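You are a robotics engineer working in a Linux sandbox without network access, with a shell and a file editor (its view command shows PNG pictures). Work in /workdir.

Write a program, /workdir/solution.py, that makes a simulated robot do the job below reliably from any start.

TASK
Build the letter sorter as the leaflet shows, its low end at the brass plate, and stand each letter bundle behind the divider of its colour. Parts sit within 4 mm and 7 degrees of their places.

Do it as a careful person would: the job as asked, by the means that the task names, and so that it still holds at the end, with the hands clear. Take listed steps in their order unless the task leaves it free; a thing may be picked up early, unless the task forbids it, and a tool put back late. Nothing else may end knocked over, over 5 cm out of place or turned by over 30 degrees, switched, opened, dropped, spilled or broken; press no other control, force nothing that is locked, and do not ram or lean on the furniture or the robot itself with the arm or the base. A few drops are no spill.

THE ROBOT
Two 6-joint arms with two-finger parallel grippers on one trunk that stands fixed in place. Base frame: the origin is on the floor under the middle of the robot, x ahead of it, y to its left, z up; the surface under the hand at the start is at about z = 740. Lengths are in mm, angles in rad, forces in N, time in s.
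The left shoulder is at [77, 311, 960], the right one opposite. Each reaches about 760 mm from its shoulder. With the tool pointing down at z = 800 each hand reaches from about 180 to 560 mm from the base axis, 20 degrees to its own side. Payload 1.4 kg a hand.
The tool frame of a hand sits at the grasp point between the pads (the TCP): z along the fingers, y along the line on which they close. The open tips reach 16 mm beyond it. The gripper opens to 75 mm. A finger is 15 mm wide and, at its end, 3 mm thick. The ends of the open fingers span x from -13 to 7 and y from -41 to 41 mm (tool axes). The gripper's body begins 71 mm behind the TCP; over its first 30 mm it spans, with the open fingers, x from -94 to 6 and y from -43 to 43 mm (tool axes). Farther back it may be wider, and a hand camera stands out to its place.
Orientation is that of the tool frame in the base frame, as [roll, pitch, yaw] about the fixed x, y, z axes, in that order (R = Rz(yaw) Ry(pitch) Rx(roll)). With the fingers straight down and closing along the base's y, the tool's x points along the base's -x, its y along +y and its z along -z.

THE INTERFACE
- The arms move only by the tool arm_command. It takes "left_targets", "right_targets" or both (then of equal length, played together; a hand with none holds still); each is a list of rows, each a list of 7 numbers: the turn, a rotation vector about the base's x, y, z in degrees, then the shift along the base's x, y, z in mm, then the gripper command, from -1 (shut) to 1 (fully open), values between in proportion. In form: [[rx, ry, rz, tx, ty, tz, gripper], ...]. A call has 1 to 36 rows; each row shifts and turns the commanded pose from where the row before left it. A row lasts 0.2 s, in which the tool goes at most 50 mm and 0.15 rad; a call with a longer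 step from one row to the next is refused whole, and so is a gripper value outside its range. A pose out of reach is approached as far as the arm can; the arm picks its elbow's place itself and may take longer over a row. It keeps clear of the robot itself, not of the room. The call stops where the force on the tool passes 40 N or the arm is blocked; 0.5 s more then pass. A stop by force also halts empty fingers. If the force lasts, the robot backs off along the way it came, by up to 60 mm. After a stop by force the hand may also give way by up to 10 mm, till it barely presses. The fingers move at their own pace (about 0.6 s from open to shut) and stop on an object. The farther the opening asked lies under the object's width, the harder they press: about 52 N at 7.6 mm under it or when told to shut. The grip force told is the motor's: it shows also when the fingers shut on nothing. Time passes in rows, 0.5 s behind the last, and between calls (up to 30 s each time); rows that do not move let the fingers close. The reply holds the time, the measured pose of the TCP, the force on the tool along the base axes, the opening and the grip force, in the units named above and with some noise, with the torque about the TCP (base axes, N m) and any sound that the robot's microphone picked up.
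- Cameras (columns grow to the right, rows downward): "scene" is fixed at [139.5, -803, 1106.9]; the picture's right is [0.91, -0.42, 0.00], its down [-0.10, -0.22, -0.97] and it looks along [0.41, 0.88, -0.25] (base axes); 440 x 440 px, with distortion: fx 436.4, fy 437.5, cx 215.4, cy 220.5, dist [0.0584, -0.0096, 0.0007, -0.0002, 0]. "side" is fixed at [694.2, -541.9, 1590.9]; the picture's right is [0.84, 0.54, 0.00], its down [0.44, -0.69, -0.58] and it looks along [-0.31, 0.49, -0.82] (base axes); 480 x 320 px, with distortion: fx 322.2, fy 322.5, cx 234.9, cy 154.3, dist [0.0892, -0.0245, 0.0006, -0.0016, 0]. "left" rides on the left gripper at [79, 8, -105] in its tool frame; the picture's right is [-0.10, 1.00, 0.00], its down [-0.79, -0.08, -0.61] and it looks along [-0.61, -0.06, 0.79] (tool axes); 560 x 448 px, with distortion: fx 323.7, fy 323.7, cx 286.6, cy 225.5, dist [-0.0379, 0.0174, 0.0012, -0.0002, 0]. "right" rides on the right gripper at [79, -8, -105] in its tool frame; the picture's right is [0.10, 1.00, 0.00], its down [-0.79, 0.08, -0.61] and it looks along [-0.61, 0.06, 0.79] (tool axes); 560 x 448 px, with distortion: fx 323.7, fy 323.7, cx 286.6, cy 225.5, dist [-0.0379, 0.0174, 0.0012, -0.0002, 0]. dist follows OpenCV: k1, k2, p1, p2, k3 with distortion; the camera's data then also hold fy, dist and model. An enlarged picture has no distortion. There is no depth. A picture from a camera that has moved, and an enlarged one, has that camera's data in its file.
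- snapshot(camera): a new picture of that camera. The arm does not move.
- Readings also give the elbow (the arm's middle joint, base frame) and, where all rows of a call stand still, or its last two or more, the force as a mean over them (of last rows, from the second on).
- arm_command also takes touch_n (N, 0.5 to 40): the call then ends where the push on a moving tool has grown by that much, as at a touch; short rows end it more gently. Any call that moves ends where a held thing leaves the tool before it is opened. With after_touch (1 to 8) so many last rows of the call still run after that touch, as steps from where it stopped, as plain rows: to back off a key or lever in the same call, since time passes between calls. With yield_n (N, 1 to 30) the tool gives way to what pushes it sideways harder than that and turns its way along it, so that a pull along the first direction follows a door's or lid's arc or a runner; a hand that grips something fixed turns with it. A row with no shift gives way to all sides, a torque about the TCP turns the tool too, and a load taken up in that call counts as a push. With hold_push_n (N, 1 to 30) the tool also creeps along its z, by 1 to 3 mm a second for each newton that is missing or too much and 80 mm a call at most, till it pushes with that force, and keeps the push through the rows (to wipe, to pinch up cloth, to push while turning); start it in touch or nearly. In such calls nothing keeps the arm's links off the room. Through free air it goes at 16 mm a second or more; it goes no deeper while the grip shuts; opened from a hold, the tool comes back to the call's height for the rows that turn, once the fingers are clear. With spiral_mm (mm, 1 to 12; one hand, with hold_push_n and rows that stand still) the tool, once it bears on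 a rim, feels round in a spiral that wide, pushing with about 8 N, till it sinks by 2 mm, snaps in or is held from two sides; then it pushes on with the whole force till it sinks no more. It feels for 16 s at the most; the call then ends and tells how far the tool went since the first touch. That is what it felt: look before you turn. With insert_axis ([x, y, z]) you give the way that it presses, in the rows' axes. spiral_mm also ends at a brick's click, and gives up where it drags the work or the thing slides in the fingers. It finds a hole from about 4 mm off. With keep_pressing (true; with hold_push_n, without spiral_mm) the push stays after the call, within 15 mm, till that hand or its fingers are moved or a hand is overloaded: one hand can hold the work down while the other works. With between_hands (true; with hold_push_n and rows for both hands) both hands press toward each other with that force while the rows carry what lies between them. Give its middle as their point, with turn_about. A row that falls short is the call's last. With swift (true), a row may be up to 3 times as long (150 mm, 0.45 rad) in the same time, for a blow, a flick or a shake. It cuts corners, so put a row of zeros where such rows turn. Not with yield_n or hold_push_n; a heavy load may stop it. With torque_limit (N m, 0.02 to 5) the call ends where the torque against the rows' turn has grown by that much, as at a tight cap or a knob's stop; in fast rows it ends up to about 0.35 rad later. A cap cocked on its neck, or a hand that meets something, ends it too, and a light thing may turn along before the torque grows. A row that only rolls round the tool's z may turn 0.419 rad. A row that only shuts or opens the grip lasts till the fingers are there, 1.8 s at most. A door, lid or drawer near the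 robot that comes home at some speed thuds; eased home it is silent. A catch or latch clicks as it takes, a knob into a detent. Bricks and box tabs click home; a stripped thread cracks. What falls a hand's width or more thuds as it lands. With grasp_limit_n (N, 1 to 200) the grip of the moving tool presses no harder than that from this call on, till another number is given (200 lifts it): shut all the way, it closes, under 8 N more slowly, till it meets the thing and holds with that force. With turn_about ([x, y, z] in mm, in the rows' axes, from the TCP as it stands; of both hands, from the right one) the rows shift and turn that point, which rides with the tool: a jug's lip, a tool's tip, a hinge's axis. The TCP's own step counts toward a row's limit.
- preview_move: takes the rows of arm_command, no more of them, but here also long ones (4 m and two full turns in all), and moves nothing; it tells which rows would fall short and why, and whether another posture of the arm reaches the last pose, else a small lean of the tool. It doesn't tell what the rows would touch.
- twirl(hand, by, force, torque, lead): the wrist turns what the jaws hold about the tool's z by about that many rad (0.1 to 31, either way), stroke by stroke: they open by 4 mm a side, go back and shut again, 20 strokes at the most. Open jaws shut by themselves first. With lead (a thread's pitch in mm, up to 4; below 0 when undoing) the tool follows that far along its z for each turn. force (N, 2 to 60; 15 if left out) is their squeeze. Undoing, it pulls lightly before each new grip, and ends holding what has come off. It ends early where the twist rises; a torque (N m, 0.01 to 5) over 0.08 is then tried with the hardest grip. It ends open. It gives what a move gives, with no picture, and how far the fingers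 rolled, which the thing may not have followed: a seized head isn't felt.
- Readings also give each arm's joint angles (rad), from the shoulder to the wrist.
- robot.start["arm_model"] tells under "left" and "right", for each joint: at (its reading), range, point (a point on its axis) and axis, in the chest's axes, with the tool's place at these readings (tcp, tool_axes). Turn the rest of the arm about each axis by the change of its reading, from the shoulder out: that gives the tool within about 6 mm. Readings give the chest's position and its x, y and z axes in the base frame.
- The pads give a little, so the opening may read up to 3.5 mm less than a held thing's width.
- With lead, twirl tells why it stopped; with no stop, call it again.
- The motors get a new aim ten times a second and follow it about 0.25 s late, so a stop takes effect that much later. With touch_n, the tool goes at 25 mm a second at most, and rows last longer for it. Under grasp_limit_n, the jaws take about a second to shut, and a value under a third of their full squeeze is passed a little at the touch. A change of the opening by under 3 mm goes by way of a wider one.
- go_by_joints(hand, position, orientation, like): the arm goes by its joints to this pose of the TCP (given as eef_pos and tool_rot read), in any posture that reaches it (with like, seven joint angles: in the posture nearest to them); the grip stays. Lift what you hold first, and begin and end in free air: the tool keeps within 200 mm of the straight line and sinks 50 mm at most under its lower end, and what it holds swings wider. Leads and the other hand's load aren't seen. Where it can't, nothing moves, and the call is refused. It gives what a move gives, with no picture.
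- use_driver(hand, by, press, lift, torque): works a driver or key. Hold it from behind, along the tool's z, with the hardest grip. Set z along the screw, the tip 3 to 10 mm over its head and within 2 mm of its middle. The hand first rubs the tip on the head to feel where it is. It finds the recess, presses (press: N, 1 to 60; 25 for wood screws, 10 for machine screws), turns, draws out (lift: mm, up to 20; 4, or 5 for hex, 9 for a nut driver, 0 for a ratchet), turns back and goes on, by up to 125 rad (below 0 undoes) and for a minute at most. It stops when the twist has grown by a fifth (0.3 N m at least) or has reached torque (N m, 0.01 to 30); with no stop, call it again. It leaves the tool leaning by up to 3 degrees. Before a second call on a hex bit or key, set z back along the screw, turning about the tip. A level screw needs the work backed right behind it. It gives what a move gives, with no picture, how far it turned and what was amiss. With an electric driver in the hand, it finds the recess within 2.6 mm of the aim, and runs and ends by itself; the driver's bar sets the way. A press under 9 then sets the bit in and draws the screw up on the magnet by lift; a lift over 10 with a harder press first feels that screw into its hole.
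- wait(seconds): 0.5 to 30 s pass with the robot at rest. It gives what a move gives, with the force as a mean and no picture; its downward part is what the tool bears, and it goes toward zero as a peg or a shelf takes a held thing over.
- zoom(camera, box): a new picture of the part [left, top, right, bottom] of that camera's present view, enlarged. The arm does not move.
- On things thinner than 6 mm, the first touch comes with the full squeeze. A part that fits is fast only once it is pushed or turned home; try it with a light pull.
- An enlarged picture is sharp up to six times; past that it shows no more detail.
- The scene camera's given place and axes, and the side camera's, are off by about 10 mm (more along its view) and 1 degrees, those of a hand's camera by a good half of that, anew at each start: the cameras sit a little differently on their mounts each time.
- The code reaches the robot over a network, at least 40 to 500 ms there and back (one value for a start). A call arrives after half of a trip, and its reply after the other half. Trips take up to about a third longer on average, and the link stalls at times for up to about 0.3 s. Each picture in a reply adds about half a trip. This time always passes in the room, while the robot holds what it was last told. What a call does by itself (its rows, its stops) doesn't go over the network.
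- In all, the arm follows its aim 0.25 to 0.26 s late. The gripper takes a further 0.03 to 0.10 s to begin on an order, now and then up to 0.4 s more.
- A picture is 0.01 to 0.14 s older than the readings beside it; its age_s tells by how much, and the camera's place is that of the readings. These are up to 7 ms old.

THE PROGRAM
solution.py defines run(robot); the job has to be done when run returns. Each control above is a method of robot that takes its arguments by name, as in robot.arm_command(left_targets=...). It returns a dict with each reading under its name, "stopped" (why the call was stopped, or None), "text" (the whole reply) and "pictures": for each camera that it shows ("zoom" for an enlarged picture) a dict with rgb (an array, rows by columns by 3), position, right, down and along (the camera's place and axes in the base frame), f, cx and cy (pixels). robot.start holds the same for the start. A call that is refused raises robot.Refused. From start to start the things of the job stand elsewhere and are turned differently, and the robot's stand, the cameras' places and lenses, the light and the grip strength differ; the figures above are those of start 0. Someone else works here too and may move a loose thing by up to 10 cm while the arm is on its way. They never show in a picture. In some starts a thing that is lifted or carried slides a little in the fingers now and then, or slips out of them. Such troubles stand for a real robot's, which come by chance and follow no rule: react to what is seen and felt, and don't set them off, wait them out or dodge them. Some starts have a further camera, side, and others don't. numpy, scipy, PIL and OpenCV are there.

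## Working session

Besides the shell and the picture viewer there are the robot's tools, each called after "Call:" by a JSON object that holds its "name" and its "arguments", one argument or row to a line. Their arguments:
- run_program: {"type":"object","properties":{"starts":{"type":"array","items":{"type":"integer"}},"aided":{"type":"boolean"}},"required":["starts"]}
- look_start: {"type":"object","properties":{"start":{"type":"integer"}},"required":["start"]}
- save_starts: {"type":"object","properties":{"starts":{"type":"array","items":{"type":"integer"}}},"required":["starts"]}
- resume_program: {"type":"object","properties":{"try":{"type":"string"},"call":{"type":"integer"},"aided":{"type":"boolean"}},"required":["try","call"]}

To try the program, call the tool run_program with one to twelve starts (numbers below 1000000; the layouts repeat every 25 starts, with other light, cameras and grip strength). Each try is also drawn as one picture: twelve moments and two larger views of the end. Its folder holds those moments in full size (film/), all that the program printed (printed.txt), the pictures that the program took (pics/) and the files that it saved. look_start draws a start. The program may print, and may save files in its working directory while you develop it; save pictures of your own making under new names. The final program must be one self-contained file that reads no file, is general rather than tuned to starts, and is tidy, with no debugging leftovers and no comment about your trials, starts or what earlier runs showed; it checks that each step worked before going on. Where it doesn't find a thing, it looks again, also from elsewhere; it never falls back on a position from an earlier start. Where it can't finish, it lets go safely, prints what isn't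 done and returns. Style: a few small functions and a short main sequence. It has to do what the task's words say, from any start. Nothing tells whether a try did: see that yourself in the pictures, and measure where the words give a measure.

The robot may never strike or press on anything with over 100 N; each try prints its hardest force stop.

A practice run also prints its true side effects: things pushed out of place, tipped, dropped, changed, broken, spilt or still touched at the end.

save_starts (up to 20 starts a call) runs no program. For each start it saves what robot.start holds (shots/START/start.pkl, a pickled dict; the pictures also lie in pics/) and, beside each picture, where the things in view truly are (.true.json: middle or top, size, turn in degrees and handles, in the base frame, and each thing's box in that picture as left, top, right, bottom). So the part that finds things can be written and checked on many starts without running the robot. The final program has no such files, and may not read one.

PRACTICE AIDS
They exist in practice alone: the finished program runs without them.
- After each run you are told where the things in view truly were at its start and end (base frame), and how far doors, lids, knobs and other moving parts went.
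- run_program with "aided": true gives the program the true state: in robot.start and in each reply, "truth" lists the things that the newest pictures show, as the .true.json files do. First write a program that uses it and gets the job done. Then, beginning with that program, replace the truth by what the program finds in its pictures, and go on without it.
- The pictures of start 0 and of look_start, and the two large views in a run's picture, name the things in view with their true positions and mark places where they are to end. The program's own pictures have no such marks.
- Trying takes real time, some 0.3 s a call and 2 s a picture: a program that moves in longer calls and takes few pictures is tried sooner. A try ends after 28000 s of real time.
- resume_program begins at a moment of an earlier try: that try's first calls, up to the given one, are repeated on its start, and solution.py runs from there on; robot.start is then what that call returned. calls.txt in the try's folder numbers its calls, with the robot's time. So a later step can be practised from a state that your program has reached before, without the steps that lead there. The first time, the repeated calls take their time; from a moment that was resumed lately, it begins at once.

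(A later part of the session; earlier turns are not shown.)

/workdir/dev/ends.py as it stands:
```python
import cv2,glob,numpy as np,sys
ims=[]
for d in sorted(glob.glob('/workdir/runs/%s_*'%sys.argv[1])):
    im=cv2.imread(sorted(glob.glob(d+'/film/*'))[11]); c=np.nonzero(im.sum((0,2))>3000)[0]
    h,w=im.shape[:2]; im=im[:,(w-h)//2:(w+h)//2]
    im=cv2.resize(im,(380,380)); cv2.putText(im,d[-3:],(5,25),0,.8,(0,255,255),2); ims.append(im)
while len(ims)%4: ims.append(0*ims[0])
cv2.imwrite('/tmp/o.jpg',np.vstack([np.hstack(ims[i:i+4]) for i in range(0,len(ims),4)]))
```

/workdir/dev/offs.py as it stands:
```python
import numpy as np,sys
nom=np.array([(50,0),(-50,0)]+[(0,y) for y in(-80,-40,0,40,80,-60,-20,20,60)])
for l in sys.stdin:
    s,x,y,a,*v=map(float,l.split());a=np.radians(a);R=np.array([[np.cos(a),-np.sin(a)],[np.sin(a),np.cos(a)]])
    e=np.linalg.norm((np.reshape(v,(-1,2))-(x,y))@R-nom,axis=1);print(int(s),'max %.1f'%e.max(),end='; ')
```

View /tmp/o.jpg

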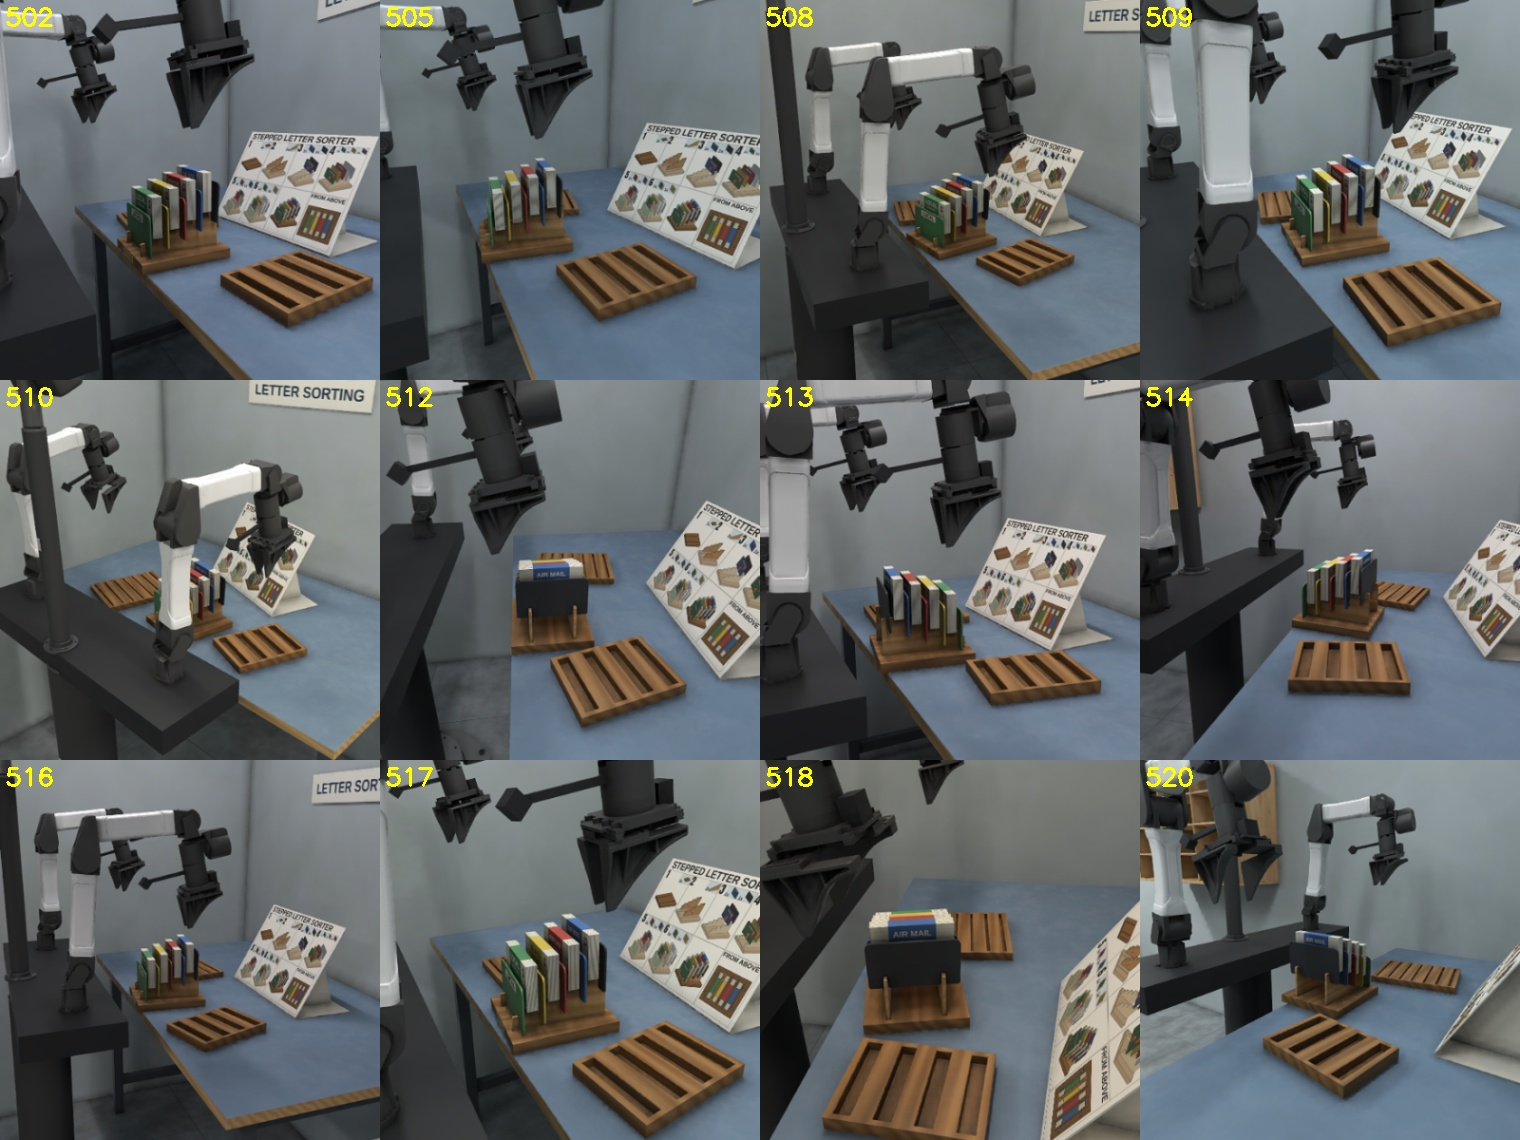

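Call:
{"name": "run_program", "arguments": {
  "starts": [500,501,503,504,506,507,511,515,519,521,523,524]
}}

```text
start 500: the program ran to its end; ended at 856 s after 444 calls; force stops 0; side effects: none; picture: runs/059_start500/film.png
truly, at the start (base frame, mm): sorter plinth middle [486.0, -50.0, 752.0], turned 90.0 degrees; stepped rail middle [595.0, 212.0, 797.0], turned -84.0 degrees; stepped rail middle [632.0, 216.0, 797.0], turned -84.0 degrees; green divider middle [521.0, 205.0, 794.0], turned -84.0 degrees; yellow divider middle [411.0, 194.0, 794.0], turned -84.0 degrees; red divider middle [558.0, 209.0, 794.0], turned -84.0 degrees; blue divider middle [448.0, 198.0, 794.0], turned -84.0 degrees; black divider middle [484.0, 201.0, 794.0], turned -84.0 degrees; green letter bundle middle [551.0, -312.0, 793.0], turned -109.0 degrees; yellow letter bundle middle [441.0, -274.0, 793.0], turned -109.0 degrees; red letter bundle middle [606.0, -331.0, 793.0], turned -109.0 degrees; blue letter bundle middle [496.0, -293.0, 793.0], turned -109.0 degrees; letter holder middle [523.0, -302.0, 753.0], turned -109.0 degrees; board holder middle [521.0, 205.0, 751.0], turned -84.0 degrees
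truly, at the end (base frame, mm): sorter plinth middle [406.0, -39.0, 752.0], turned 99.0 degrees; stepped rail middle [398.0, 10.0, 799.0], turned -171.0 degrees; stepped rail middle [414.0, -89.0, 799.0], turned -171.0 degrees; green divider middle [485.0, -27.0, 812.0], turned -81.0 degrees; yellow divider middle [446.0, -33.0, 826.0], turned -81.0 degrees; red divider middle [406.0, -39.0, 840.0], turned 99.0 degrees; blue divider middle [367.0, -46.0, 854.0], turned 99.0 degrees; black divider middle [325.0, -52.0, 868.0], turned 99.0 degrees; green letter bundle middle [465.0, -28.0, 851.0], turned -81.0 degrees; yellow letter bundle middle [425.0, -36.0, 865.0], turned 99.0 degrees; red letter bundle middle [386.0, -41.0, 879.0], turned -81.0 degrees; blue letter bundle middle [347.0, -49.0, 893.0], turned 99.0 degrees; letter holder middle [527.0, -304.0, 753.0], turned -110.0 degrees; board holder middle [527.0, 213.0, 751.0], turned -85.0 degrees
The sorter is built and filled.

start 501: the program ran to its end; ended at 704 s after 435 calls; force stops 0; side effects: none; picture: runs/059_start501/film.png
truly, at the start (base frame, mm): sorter plinth middle [506.0, 22.0, 752.0], turned -76.0 degrees; stepped rail middle [584.0, 269.0, 797.0], turned -105.0 degrees; stepped rail middle [619.0, 259.0, 797.0], turned -105.0 degrees; green divider middle [512.0, 289.0, 794.0], turned -105.0 degrees; yellow divider middle [405.0, 318.0, 794.0], turned -105.0 degrees; red divider middle [548.0, 279.0, 794.0], turned -105.0 degrees; blue divider middle [441.0, 308.0, 794.0], turned -105.0 degrees; black divider middle [477.0, 298.0, 794.0], turned -105.0 degrees; green letter bundle middle [570.0, -282.0, 793.0], turned -109.0 degrees; yellow letter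 bundle middle [460.0, -244.0, 793.0], turned -109.0 degrees; red letter bundle middle [625.0, -301.0, 793.0], turned -109.0 degrees; blue letter bundle middle [515.0, -263.0, 793.0], turned -109.0 degrees; letter holder middle [543.0, -272.0, 753.0], turned -109.0 degrees; board holder middle [512.0, 289.0, 751.0], turned -105.0 degrees
truly, at the end (base frame, mm): sorter plinth middle [402.0, 7.0, 752.0], turned -87.0 degrees; stepped rail middle [405.0, -43.0, 799.0], turned 3.0 degrees; stepped rail middle [400.0, 57.0, 799.0], turned 3.0 degrees; green divider middle [322.0, 3.0, 812.0], turned -87.0 degrees; yellow divider middle [362.0, 5.0, 826.0], turned -87.0 degrees; red divider middle [402.0, 7.0, 840.0], turned -87.0 degrees; blue divider middle [442.0, 9.0, 854.0], turned 93.0 degrees; black divider middle [484.0, 12.0, 868.0], turned 93.0 degrees; green letter bundle middle [341.0, 4.0, 851.0], turned -87.0 degrees; yellow letter bundle middle [382.0, 6.0, 865.0], turned -87.0 degrees; red letter bundle middle [422.0, 9.0, 879.0], turned -87.0 degrees; blue letter bundle middle [462.0, 10.0, 893.0], turned -87.0 degrees; board holder middle [516.0, 291.0, 751.0], turned -105.0 degrees; letter holder middle [557.0, -275.0, 753.0], turned -109.0 degrees
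The sorter is built and filled.

start 503: the program ran to its end; ended at 817 s after 433 calls; force stops 0; side effects: none; picture: runs/059_start503/film.png
truly, at the start (base frame, mm): sorter plinth middle [468.0, -5.0, 752.0], turned -178.0 degrees; stepped rail middle [567.0, 322.0, 797.0], turned -67.0 degrees; stepped rail middle [601.0, 336.0, 797.0], turned -67.0 degrees; green divider middle [499.0, 293.0, 794.0], turned -67.0 degrees; yellow divider middle [397.0, 249.0, 794.0], turned -67.0 degrees; red divider middle [533.0, 307.0, 794.0], turned -67.0 degrees; blue divider middle [431.0, 264.0, 794.0], turned -67.0 degrees; black divider middle [465.0, 278.0, 794.0], turned -67.0 degrees; green letter bundle middle [536.0, -259.0, 793.0], turned -82.0 degrees; yellow letter bundle middle [421.0, -274.0, 793.0], turned -82.0 degrees; red letter bundle middle [594.0, -251.0, 793.0], turned -82.0 degrees; blue letter bundle middle [479.0, -266.0, 793.0], turned -82.0 degrees; letter holder middle [508.0, -262.0, 753.0], turned -82.0 degrees; board holder middle [499.0, 293.0, 751.0], turned -67.0 degrees
truly, at the end (base frame, mm): sorter plinth middle [377.0, -6.0, 752.0], turned -178.0 degrees; stepped rail middle [327.0, -8.0, 799.0], turned -88.0 degrees; stepped rail middle [428.0, -4.0, 799.0], turned -88.0 degrees; green divider middle [374.0, 73.0, 812.0], turned -178.0 degrees; yellow divider middle [376.0, 34.0, 826.0], turned -178.0 degrees; red divider middle [377.0, -6.0, 840.0], turned -178.0 degrees; blue divider middle [379.0, -46.0, 854.0], turned 2.0 degrees; black divider middle [381.0, -88.0, 868.0], turned 2.0 degrees; green letter bundle middle [375.0, 54.0, 851.0], turned -177.0 degrees; yellow letter bundle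 middle [377.0, 15.0, 865.0], turned -177.0 degrees; red letter bundle middle [379.0, -26.0, 879.0], turned -177.0 degrees; blue letter bundle middle [379.0, -65.0, 893.0], turned -178.0 degrees; board holder middle [495.0, 296.0, 751.0], turned -69.0 degrees; letter holder middle [504.0, -261.0, 753.0], turned -81.0 degrees
The sorter is built and filled.

start 504: the program ran to its end; ended at 721 s after 428 calls; force stops 0; side effects: none; picture: runs/059_start504/film.png
truly, at the start (base frame, mm): sorter plinth middle [503.0, -69.0, 752.0], turned -85.0 degrees; stepped rail middle [549.0, 176.0, 797.0], turned -99.0 degrees; stepped rail middle [586.0, 170.0, 797.0], turned -99.0 degrees; green divider middle [476.0, 188.0, 794.0], turned -99.0 degrees; yellow divider middle [366.0, 205.0, 794.0], turned -99.0 degrees; red divider middle [513.0, 182.0, 794.0], turned -99.0 degrees; blue divider middle [403.0, 199.0, 794.0], turned -99.0 degrees; black divider middle [439.0, 193.0, 794.0], turned -99.0 degrees; green letter bundle middle [523.0, -321.0, 793.0], turned -88.0 degrees; yellow letter bundle middle [407.0, -325.0, 793.0], turned -88.0 degrees; red letter bundle middle [581.0, -318.0, 793.0], turned -88.0 degrees; blue letter bundle middle [465.0, -323.0, 793.0], turned -88.0 degrees; letter holder middle [494.0, -322.0, 753.0], turned -88.0 degrees; board holder middle [476.0, 188.0, 751.0], turned -99.0 degrees
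truly, at the end (base frame, mm): sorter plinth middle [392.0, -27.0, 752.0], turned -97.0 degrees; stepped rail middle [387.0, -76.0, 799.0], turned -7.0 degrees; stepped rail middle [399.0, 23.0, 799.0], turned -7.0 degrees; green divider middle [313.0, -18.0, 812.0], turned -97.0 degrees; yellow divider middle [353.0, -22.0, 826.0], turned -97.0 degrees; red divider middle [393.0, -27.0, 840.0], turned -97.0 degrees; blue divider middle [432.0, -31.0, 854.0], turned -97.0 degrees; black divider middle [474.0, -36.0, 868.0], turned -97.0 degrees; green letter bundle middle [333.0, -19.0, 851.0], turned -97.0 degrees; yellow letter bundle middle [371.0, -24.0, 865.0], turned -97.0 degrees; red letter bundle middle [414.0, -29.0, 879.0], turned 83.0 degrees; blue letter bundle middle [454.0, -35.0, 893.0], turned -97.0 degrees; letter holder middle [493.0, -320.0, 753.0], turned -88.0 degrees; board holder middle [470.0, 186.0, 751.0], turned -100.0 degrees
The sorter is built and filled.

start 506: the program ran to its end; ended at 778 s after 397 calls; force stops 0; side effects: none; picture: runs/059_start506/film.png
truly, at the start (base frame, mm): sorter plinth middle [442.0, -72.0, 752.0], turned -88.0 degrees; stepped rail middle [606.0, 155.0, 797.0], turned -97.0 degrees; stepped rail middle [642.0, 151.0, 797.0], turned -97.0 degrees; green divider middle [532.0, 165.0, 794.0], turned -97.0 degrees; yellow divider middle [422.0, 179.0, 794.0], turned -97.0 degrees; red divider middle [569.0, 160.0, 794.0], turned -97.0 degrees; blue divider middle [459.0, 174.0, 794.0], turned -97.0 degrees; black divider middle [496.0, 170.0, 794.0], turned -97.0 degrees; green letter bundle middle [491.0, -310.0, 793.0], turned -107.0 degrees; yellow letter bundle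 middle [380.0, -276.0, 793.0], turned -107.0 degrees; red letter bundle middle [546.0, -328.0, 793.0], turned -107.0 degrees; blue letter bundle middle [435.0, -293.0, 793.0], turned -107.0 degrees; letter holder middle [463.0, -302.0, 753.0], turned -107.0 degrees; board holder middle [532.0, 165.0, 751.0], turned -97.0 degrees
truly, at the end (base frame, mm): sorter plinth middle [398.0, -44.0, 752.0], turned -98.0 degrees; stepped rail middle [391.0, -94.0, 799.0], turned -8.0 degrees; stepped rail middle [405.0, 5.0, 799.0], turned -8.0 degrees; green divider middle [319.0, -34.0, 812.0], turned -98.0 degrees; yellow divider middle [358.0, -39.0, 826.0], turned -98.0 degrees; red divider middle [398.0, -44.0, 840.0], turned -98.0 degrees; blue divider middle [438.0, -50.0, 854.0], turned -98.0 degrees; black divider middle [479.0, -55.0, 868.0], turned -98.0 degrees; green letter bundle middle [338.0, -36.0, 851.0], turned -98.0 degrees; yellow letter bundle middle [378.0, -42.0, 865.0], turned -98.0 degrees; red letter bundle middle [417.0, -48.0, 879.0], turned -98.0 degrees; blue letter bundle middle [458.0, -53.0, 893.0], turned -98.0 degrees; letter holder middle [463.0, -302.0, 753.0], turned -107.0 degrees; board holder middle [529.0, 155.0, 751.0], turned -98.0 degrees
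The sorter is built and filled.

start 507: the program ran to its end; ended at 643 s after 391 calls; force stops 0; side effects: none; picture: runs/059_start507/film.png
truly, at the start (base frame, mm): sorter plinth middle [504.0, -29.0, 752.0], turned -95.0 degrees; stepped rail middle [526.0, 211.0, 797.0], turned -88.0 degrees; stepped rail middle [563.0, 212.0, 797.0], turned -88.0 degrees; green divider middle [452.0, 209.0, 794.0], turned -88.0 degrees; yellow divider middle [341.0, 206.0, 794.0], turned -88.0 degrees; red divider middle [489.0, 210.0, 794.0], turned -88.0 degrees; blue divider middle [378.0, 207.0, 794.0], turned -88.0 degrees; black divider middle [415.0, 208.0, 794.0], turned -88.0 degrees; green letter bundle middle [568.0, -279.0, 793.0], turned -104.0 degrees; yellow letter bundle middle [455.0, -252.0, 793.0], turned -104.0 degrees; red letter bundle middle [624.0, -293.0, 793.0], turned -104.0 degrees; blue letter bundle middle [512.0, -265.0, 793.0], turned -104.0 degrees; board holder middle [452.0, 209.0, 751.0], turned -88.0 degrees; letter holder middle [540.0, -272.0, 753.0], turned -104.0 degrees
truly, at the end (base frame, mm): sorter plinth middle [408.0, -17.0, 752.0], turned -96.0 degrees; stepped rail middle [404.0, -67.0, 799.0], turned -6.0 degrees; stepped rail middle [414.0, 33.0, 799.0], turned -6.0 degrees; green divider middle [329.0, -9.0, 812.0], turned -96.0 degrees; yellow divider middle [368.0, -14.0, 826.0], turned -96.0 degrees; red divider middle [408.0, -17.0, 840.0], turned -96.0 degrees; blue divider middle [448.0, -21.0, 854.0], turned -96.0 degrees; black divider middle [490.0, -26.0, 868.0], turned -96.0 degrees; green letter bundle middle [349.0, -11.0, 851.0], turned -96.0 degrees; yellow letter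 bundle middle [389.0, -17.0, 865.0], turned -96.0 degrees; red letter bundle middle [428.0, -20.0, 879.0], turned -96.0 degrees; blue letter bundle middle [469.0, -24.0, 893.0], turned -96.0 degrees; board holder middle [452.0, 209.0, 751.0], turned -88.0 degrees; letter holder middle [536.0, -271.0, 753.0], turned -104.0 degrees
The sorter is built and filled.

start 511: the program ran to its end; ended at 753 s after 453 calls; force stops 0; side effects: none; picture: runs/059_start511/film.png
truly, at the start (base frame, mm): sorter plinth middle [517.0, -47.0, 752.0], turned -99.0 degrees; stepped rail middle [593.0, 224.0, 797.0], turned -106.0 degrees; stepped rail middle [629.0, 214.0, 797.0], turned -106.0 degrees; green divider middle [522.0, 244.0, 794.0], turned -106.0 degrees; yellow divider middle [415.0, 275.0, 794.0], turned -106.0 degrees; red divider middle [558.0, 234.0, 794.0], turned -106.0 degrees; blue divider middle [451.0, 265.0, 794.0], turned -106.0 degrees; black divider middle [486.0, 255.0, 794.0], turned -106.0 degrees; green letter bundle middle [546.0, -274.0, 793.0], turned -96.0 degrees; yellow letter bundle middle [431.0, -261.0, 793.0], turned -96.0 degrees; red letter bundle middle [604.0, -280.0, 793.0], turned -96.0 degrees; blue letter bundle middle [489.0, -267.0, 793.0], turned -96.0 degrees; letter holder middle [517.0, -271.0, 753.0], turned -96.0 degrees; board holder middle [522.0, 244.0, 751.0], turned -106.0 degrees
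truly, at the end (base frame, mm): sorter plinth middle [402.0, -35.0, 752.0], turned -91.0 degrees; stepped rail middle [401.0, -85.0, 799.0], turned -1.0 degrees; stepped rail middle [404.0, 15.0, 799.0], turned -1.0 degrees; green divider middle [322.0, -34.0, 812.0], turned -91.0 degrees; yellow divider middle [362.0, -34.0, 826.0], turned -91.0 degrees; red divider middle [402.0, -35.0, 840.0], turned -91.0 degrees; blue divider middle [442.0, -36.0, 854.0], turned 89.0 degrees; black divider middle [484.0, -37.0, 868.0], turned 89.0 degrees; green letter bundle middle [341.0, -35.0, 851.0], turned -91.0 degrees; yellow letter bundle middle [384.0, -36.0, 865.0], turned -91.0 degrees; red letter bundle middle [421.0, -36.0, 879.0], turned -91.0 degrees; blue letter bundle middle [463.0, -37.0, 893.0], turned -92.0 degrees; board holder middle [524.0, 234.0, 751.0], turned -105.0 degrees; letter holder middle [529.0, -269.0, 753.0], turned -97.0 degrees
The sorter is built and filled.

start 515: the program ran to its end; ended at 704 s after 439 calls; force stops 0; side effects: none; picture: runs/059_start515/film.png
truly, at the start (base frame, mm): sorter plinth middle [532.0, -91.0, 752.0], turned -86.0 degrees; stepped rail middle [566.0, 176.0, 797.0], turned -98.0 degrees; stepped rail middle [603.0, 171.0, 797.0], turned -98.0 degrees; green divider middle [493.0, 186.0, 794.0], turned -98.0 degrees; yellow divider middle [383.0, 201.0, 794.0], turned -98.0 degrees; red divider middle [530.0, 181.0, 794.0], turned -98.0 degrees; blue divider middle [420.0, 196.0, 794.0], turned -98.0 degrees; black divider middle [456.0, 191.0, 794.0], turned -98.0 degrees; green letter bundle middle [555.0, -331.0, 793.0], turned -102.0 degrees; yellow letter bundle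 middle [441.0, -306.0, 793.0], turned -102.0 degrees; red letter bundle middle [611.0, -343.0, 793.0], turned -102.0 degrees; blue letter bundle middle [498.0, -319.0, 793.0], turned -102.0 degrees; letter holder middle [526.0, -325.0, 753.0], turned -102.0 degrees; board holder middle [493.0, 186.0, 751.0], turned -98.0 degrees
truly, at the end (base frame, mm): sorter plinth middle [394.0, -51.0, 752.0], turned -96.0 degrees; stepped rail middle [388.0, -101.0, 799.0], turned -6.0 degrees; stepped rail middle [400.0, -2.0, 799.0], turned -6.0 degrees; green divider middle [314.0, -43.0, 812.0], turned -96.0 degrees; yellow divider middle [354.0, -47.0, 826.0], turned -96.0 degrees; red divider middle [394.0, -51.0, 840.0], turned -96.0 degrees; blue divider middle [433.0, -56.0, 854.0], turned -96.0 degrees; black divider middle [473.0, -60.0, 868.0], turned -96.0 degrees; green letter bundle middle [332.0, -46.0, 851.0], turned -96.0 degrees; yellow letter bundle middle [374.0, -49.0, 865.0], turned -96.0 degrees; red letter bundle middle [414.0, -52.0, 879.0], turned -97.0 degrees; blue letter bundle middle [452.0, -59.0, 893.0], turned -96.0 degrees; letter holder middle [534.0, -328.0, 753.0], turned -103.0 degrees; board holder middle [490.0, 186.0, 751.0], turned -100.0 degrees
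The sorter is built and filled.

start 519: the program ran to its end; ended at 763 s after 443 calls; force stops 0; side effects: none; picture: runs/059_start519/film.png
truly, at the start (base frame, mm): sorter plinth middle [404.0, -119.0, 752.0], turned -76.0 degrees; stepped rail middle [543.0, 176.0, 797.0], turned -95.0 degrees; stepped rail middle [580.0, 173.0, 797.0], turned -95.0 degrees; green divider middle [469.0, 183.0, 794.0], turned -95.0 degrees; yellow divider middle [358.0, 192.0, 794.0], turned -95.0 degrees; red divider middle [506.0, 179.0, 794.0], turned -95.0 degrees; blue divider middle [395.0, 189.0, 794.0], turned -95.0 degrees; black divider middle [432.0, 186.0, 794.0], turned -95.0 degrees; green letter bundle middle [446.0, -354.0, 793.0], turned -86.0 degrees; yellow letter bundle middle [330.0, -362.0, 793.0], turned -86.0 degrees; red letter bundle middle [504.0, -351.0, 793.0], turned -86.0 degrees; blue letter bundle middle [388.0, -358.0, 793.0], turned -86.0 degrees; letter holder middle [417.0, -356.0, 753.0], turned -86.0 degrees; sorter leaflet middle [718.0, -198.0, 873.0], turned -87.0 degrees; board holder middle [469.0, 183.0, 751.0], turned -95.0 degrees
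truly, at the end (base frame, mm): sorter plinth middle [391.0, -48.0, 752.0], turned -106.0 degrees; stepped rail middle [377.0, -96.0, 799.0], turned -16.0 degrees; stepped rail middle [405.0, 0.0, 799.0], turned -16.0 degrees; green divider middle [314.0, -26.0, 812.0], turned -106.0 degrees; yellow divider middle [352.0, -37.0, 826.0], turned -106.0 degrees; red divider middle [391.0, -47.0, 840.0], turned -106.0 degrees; blue divider middle [429.0, -59.0, 854.0], turned -106.0 degrees; black divider middle [470.0, -70.0, 868.0], turned -106.0 degrees; green letter bundle middle [334.0, -31.0, 851.0], turned -106.0 degrees; yellow letter bundle middle [372.0, -43.0, 865.0], turned -106.0 degrees; red letter bundle middle [410.0, -54.0, 879.0], turned -106.0 degrees; blue letter bundle middle [449.0, -66.0, 893.0], turned 74.0 degrees; letter holder middle [417.0, -356.0, 753.0], turned -86.0 degrees; board holder middle [479.0, 183.0, 751.0], turned -96.0 degrees
Trouble: the plinth is not where it was.
The sorter is built and filled.

start 521: the program ran to its end; ended at 852 s after 435 calls; force stops 0; side effects: none; picture: runs/059_start521/film.png
truly, at the start (base frame, mm): sorter plinth middle [464.0, -77.0, 752.0], turned 17.0 degrees; stepped rail middle [538.0, 206.0, 797.0], turned -98.0 degrees; stepped rail middle [575.0, 201.0, 797.0], turned -98.0 degrees; green divider middle [465.0, 217.0, 794.0], turned -98.0 degrees; yellow divider middle [355.0, 233.0, 794.0], turned -98.0 degrees; red divider middle [502.0, 212.0, 794.0], turned -98.0 degrees; blue divider middle [392.0, 228.0, 794.0], turned -98.0 degrees; black divider middle [429.0, 222.0, 794.0], turned -98.0 degrees; green letter bundle middle [555.0, -315.0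, 793.0], turned -85.0 degrees; yellow letter bundle middle [439.0, -324.0, 793.0], turned -85.0 degrees; red letter bundle middle [613.0, -310.0, 793.0], turned -85.0 degrees; blue letter bundle middle [497.0, -320.0, 793.0], turned -85.0 degrees; board holder middle [465.0, 217.0, 751.0], turned -98.0 degrees; letter holder middle [526.0, -317.0, 753.0], turned -85.0 degrees
truly, at the end (base frame, mm): sorter plinth middle [405.0, -51.0, 752.0], turned 7.0 degrees; stepped rail middle [455.0, -45.0, 799.0], turned 97.0 degrees; stepped rail middle [356.0, -57.0, 799.0], turned 97.0 degrees; green divider middle [415.0, -131.0, 812.0], turned 7.0 degrees; yellow divider middle [411.0, -91.0, 826.0], turned 7.0 degrees; red divider middle [405.0, -52.0, 840.0], turned 7.0 degrees; blue divider middle [400.0, -12.0, 854.0], turned 7.0 degrees; black divider middle [395.0, 30.0, 868.0], turned 7.0 degrees; green letter bundle middle [413.0, -111.0, 851.0], turned 7.0 degrees; yellow letter bundle middle [407.0, -70.0, 865.0], turned 8.0 degrees; red letter bundle middle [402.0, -31.0, 879.0], turned 7.0 degrees; blue letter bundle middle [397.0, 7.0, 893.0], turned 7.0 degrees; letter holder middle [531.0, -318.0, 753.0], turned -87.0 degrees; board holder middle [480.0, 217.0, 751.0], turned -99.0 degrees
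The sorter is built and filled.

start 523: the program ran to its end; ended at 1158 s after 571 calls; force stops 0; side effects: none; picture: runs/059_start523/film.png
truly, at the start (base frame, mm): sorter plinth middle [589.0, -65.0, 752.0], turned 82.0 degrees; stepped rail middle [604.0, 219.0, 797.0], turned -103.0 degrees; stepped rail middle [640.0, 211.0, 797.0], turned -103.0 degrees; green divider middle [532.0, 236.0, 794.0], turned -103.0 degrees; yellow divider middle [424.0, 261.0, 794.0], turned -103.0 degrees; red divider middle [568.0, 227.0, 794.0], turned -103.0 degrees; blue divider middle [460.0, 253.0, 794.0], turned -103.0 degrees; black divider middle [496.0, 244.0, 794.0], turned -103.0 degrees; green letter bundle middle [549.0, -320.0, 793.0], turned -89.0 degrees; yellow letter bundle middle [433.0, -322.0, 793.0], turned -89.0 degrees; red letter bundle middle [607.0, -319.0, 793.0], turned -89.0 degrees; blue letter bundle middle [491.0, -321.0, 793.0], turned -89.0 degrees; letter holder middle [520.0, -321.0, 753.0], turned -89.0 degrees; board holder middle [532.0, 236.0, 751.0], turned -103.0 degrees
truly, at the end (base frame, mm): sorter plinth middle [438.0, -37.0, 752.0], turned 91.0 degrees; stepped rail middle [437.0, 13.0, 799.0], turned -179.0 degrees; stepped rail middle [438.0, -87.0, 799.0], turned -179.0 degrees; green divider middle [518.0, -36.0, 812.0], turned 91.0 degrees; yellow divider middle [478.0, -36.0, 826.0], turned 91.0 degrees; red divider middle [438.0, -37.0, 840.0], turned 91.0 degrees; blue divider middle [398.0, -38.0, 854.0], turned 91.0 degrees; black divider middle [358.0, -39.0, 868.0], turned 91.0 degrees; green letter bundle middle [497.0, -35.0, 851.0], turned 91.0 degrees; yellow letter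 bundle middle [457.0, -36.0, 865.0], turned 91.0 degrees; red letter bundle middle [416.0, -38.0, 879.0], turned 91.0 degrees; blue letter bundle middle [378.0, -38.0, 893.0], turned 91.0 degrees; letter holder middle [520.0, -319.0, 753.0], turned -87.0 degrees; board holder middle [525.0, 235.0, 751.0], turned -99.0 degrees
The sorter is built and filled.

start 524: the program ran to its end; ended at 828 s after 442 calls; force stops 0; side effects: none; picture: runs/059_start524/film.png
truly, at the start (base frame, mm): sorter plinth middle [545.0, -69.0, 752.0], turned -170.0 degrees; stepped rail middle [522.0, 195.0, 797.0], turned -92.0 degrees; stepped rail middle [559.0, 193.0, 797.0], turned -92.0 degrees; green divider middle [448.0, 198.0, 794.0], turned -92.0 degrees; yellow divider middle [338.0, 203.0, 794.0], turned -92.0 degrees; red divider middle [485.0, 197.0, 794.0], turned -92.0 degrees; blue divider middle [375.0, 201.0, 794.0], turned -92.0 degrees; black divider middle [411.0, 200.0, 794.0], turned -92.0 degrees; green letter bundle middle [494.0, -303.0, 793.0], turned -86.0 degrees; yellow letter bundle middle [378.0, -311.0, 793.0], turned -86.0 degrees; red letter bundle middle [552.0, -299.0, 793.0], turned -86.0 degrees; blue letter bundle middle [436.0, -307.0, 793.0], turned -86.0 degrees; letter holder middle [465.0, -305.0, 753.0], turned -86.0 degrees; board holder middle [448.0, 198.0, 751.0], turned -92.0 degrees
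truly, at the end (base frame, mm): sorter plinth middle [384.0, -69.0, 752.0], turned 180.0 degrees; stepped rail middle [334.0, -70.0, 799.0], turned -90.0 degrees; stepped rail middle [434.0, -69.0, 799.0], turned -90.0 degrees; green divider middle [384.0, 10.0, 812.0], turned -180.0 degrees; yellow divider middle [384.0, -29.0, 826.0], turned -180.0 degrees; red divider middle [385.0, -69.0, 840.0], turned -180.0 degrees; blue divider middle [385.0, -109.0, 854.0], turned 0.0 degrees; black divider middle [384.0, -149.0, 868.0], turned 0.0 degrees; green letter bundle middle [384.0, -8.0, 851.0], turned -180.0 degrees; yellow letter bundle middle [385.0, -48.0, 865.0], turned -180.0 degrees; red letter bundle middle [384.0, -88.0, 879.0], turned -180.0 degrees; blue letter bundle middle [384.0, -130.0, 893.0], turned -179.0 degrees; board holder middle [449.0, 199.0, 751.0], turned -91.0 degrees; letter holder middle [465.0, -305.0, 753.0], turned -86.0 degrees
Trouble: the left hand was stopped in row 16 (left hand): the held thing left the tool.
Trouble: the black divider lies where it cannot be gripped.
Trouble: the black divider lies where it cannot be gripped.
Trouble: the left arm has come to the end of its reach.
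The sorter is built and filled.
```

```bash
cd /workdir; python3 dev/ends.py 059; python3 dev/offs.py <<'E'
500 406 -39 99 398 10 414 -89 485 -27 446 -33 406 -39 367 -46 325 -52 465 -28 425 -36 386 -41 347 -49
501 402 7 -87 405 -43 400 57 322 3 362 5 402 7 442 9 484 12 341 4 382 6 422 9 462 10
503 377 -6 -178 327 -8 428 -4 374 73 376 34 377 -6 379 -46 381 -88 375 54 377 15 379 -26 379 -65
504 392 -27 -97 387 -76 399 23 313 -18 353 -22 393 -27 432 -31 474 -36 333 -19 371 -24 414 -29 454 -35
506 398 -44 -98 391 -94 405 5 319 -34 358 -39 398 -44 438 -50 479 -55 338 -36 378 -42 417 -48 458 -53
507 408 -17 -96 404 -67 414 33 329 -9 368 -14 408 -17 448 -21 490 -26 349 -11 389 -17 428 -20 469 -24
511 402 -35 -91 401 -85 404 15 322 -34 362 -34 402 -35 442 -36 484 -37 341 -35 384 -36 421 -36 463 -37
515 394 -51 -96 388 -101 400 -2 314 -43 354 -47 394 -51 433 -56 473 -60 332 -46 374 -49 414 -52 452 -59
519 391 -48 -106 377 -96 405 0 314 -26 352 -37 391 -47 429 -59 470 -70 334 -31 372 -43 410 -54 449 -66
521 405 -51 7 455 -45 356 -57 415 -131 411 -91 405 -52 400 -12 395 30 413 -111 407 -70 402 -31 397 7
523 438 -37 91 437 13 438 -87 518 -36 478 -36 438 -37 398 -38 358 -39 497 -35 457 -36 416 -38 378 -38
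524 384 -69 180 334 -70 434 -69 384 10 384 -29 385 -69 385 -109 384 -149 384 -8 385 -48 384 -88 384 -130
E
echo; cmp solution.py runs/059_start524/solution.py && cmp solution.py runs/058_start502/solution.py && echo "same file as tried"; grep -n "open(\|truth\|pickle\|imwrite\|sleep\|print(" solution.py; grep -n "^import\|^from" solution.py; head -14 solution.py; python3 -m pyflakes solution.py 2>&1 | head
```

```text
500 max 2.0; 501 max 2.3; 503 max 2.4; 504 max 2.7; 506 max 1.8; 507 max 2.5; 511 max 2.4; 515 max 2.7; 519 max 2.1; 521 max 1.7; 523 max 2.1; 524 max 1.4; 
same file as tried
1772:            print(f'Trouble: {trouble}.')
1815:        print(f'Giving up: {trouble}.')
1817:    print('Not in place: ' + ', '.join(part.name for part in undone) + '.' if undone else 'The sorter is built and filled.')
1:import re
2:from contextlib import suppress
3:from itertools import product, takewhile
4:from types import SimpleNamespace
6:import cv2
7:import numpy as np
8:from scipy.spatial.transform import Rotation
import re
from contextlib import suppress
from itertools import product, takewhile
from types import SimpleNamespace

import cv2
import numpy as np
from scipy.spatial.transform import Rotation

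inv, norm = np.linalg.inv, np.linalg.norm
X, Y, Z = np.eye(3)
FLAT = np.array([0, 0, 1, 1, 1, 0])  # the part of a step that keeps a thing on the table
python3.13: No module named pyflakes
```

View /tmp/o.jpg

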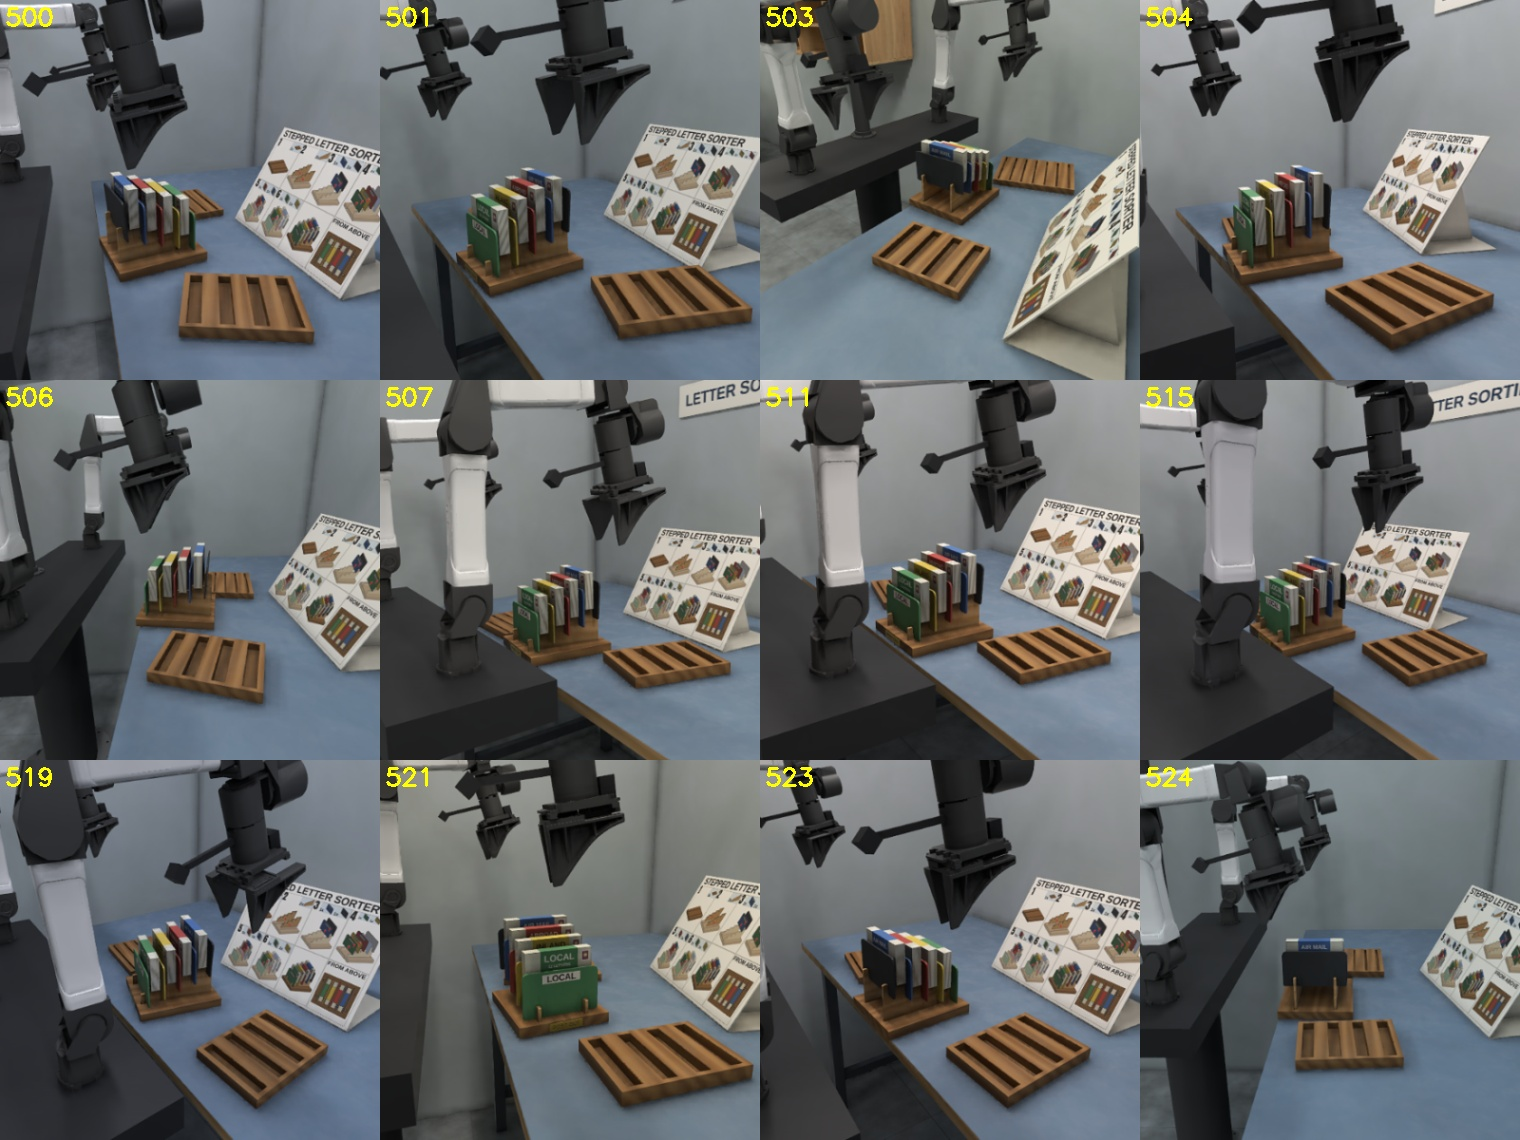

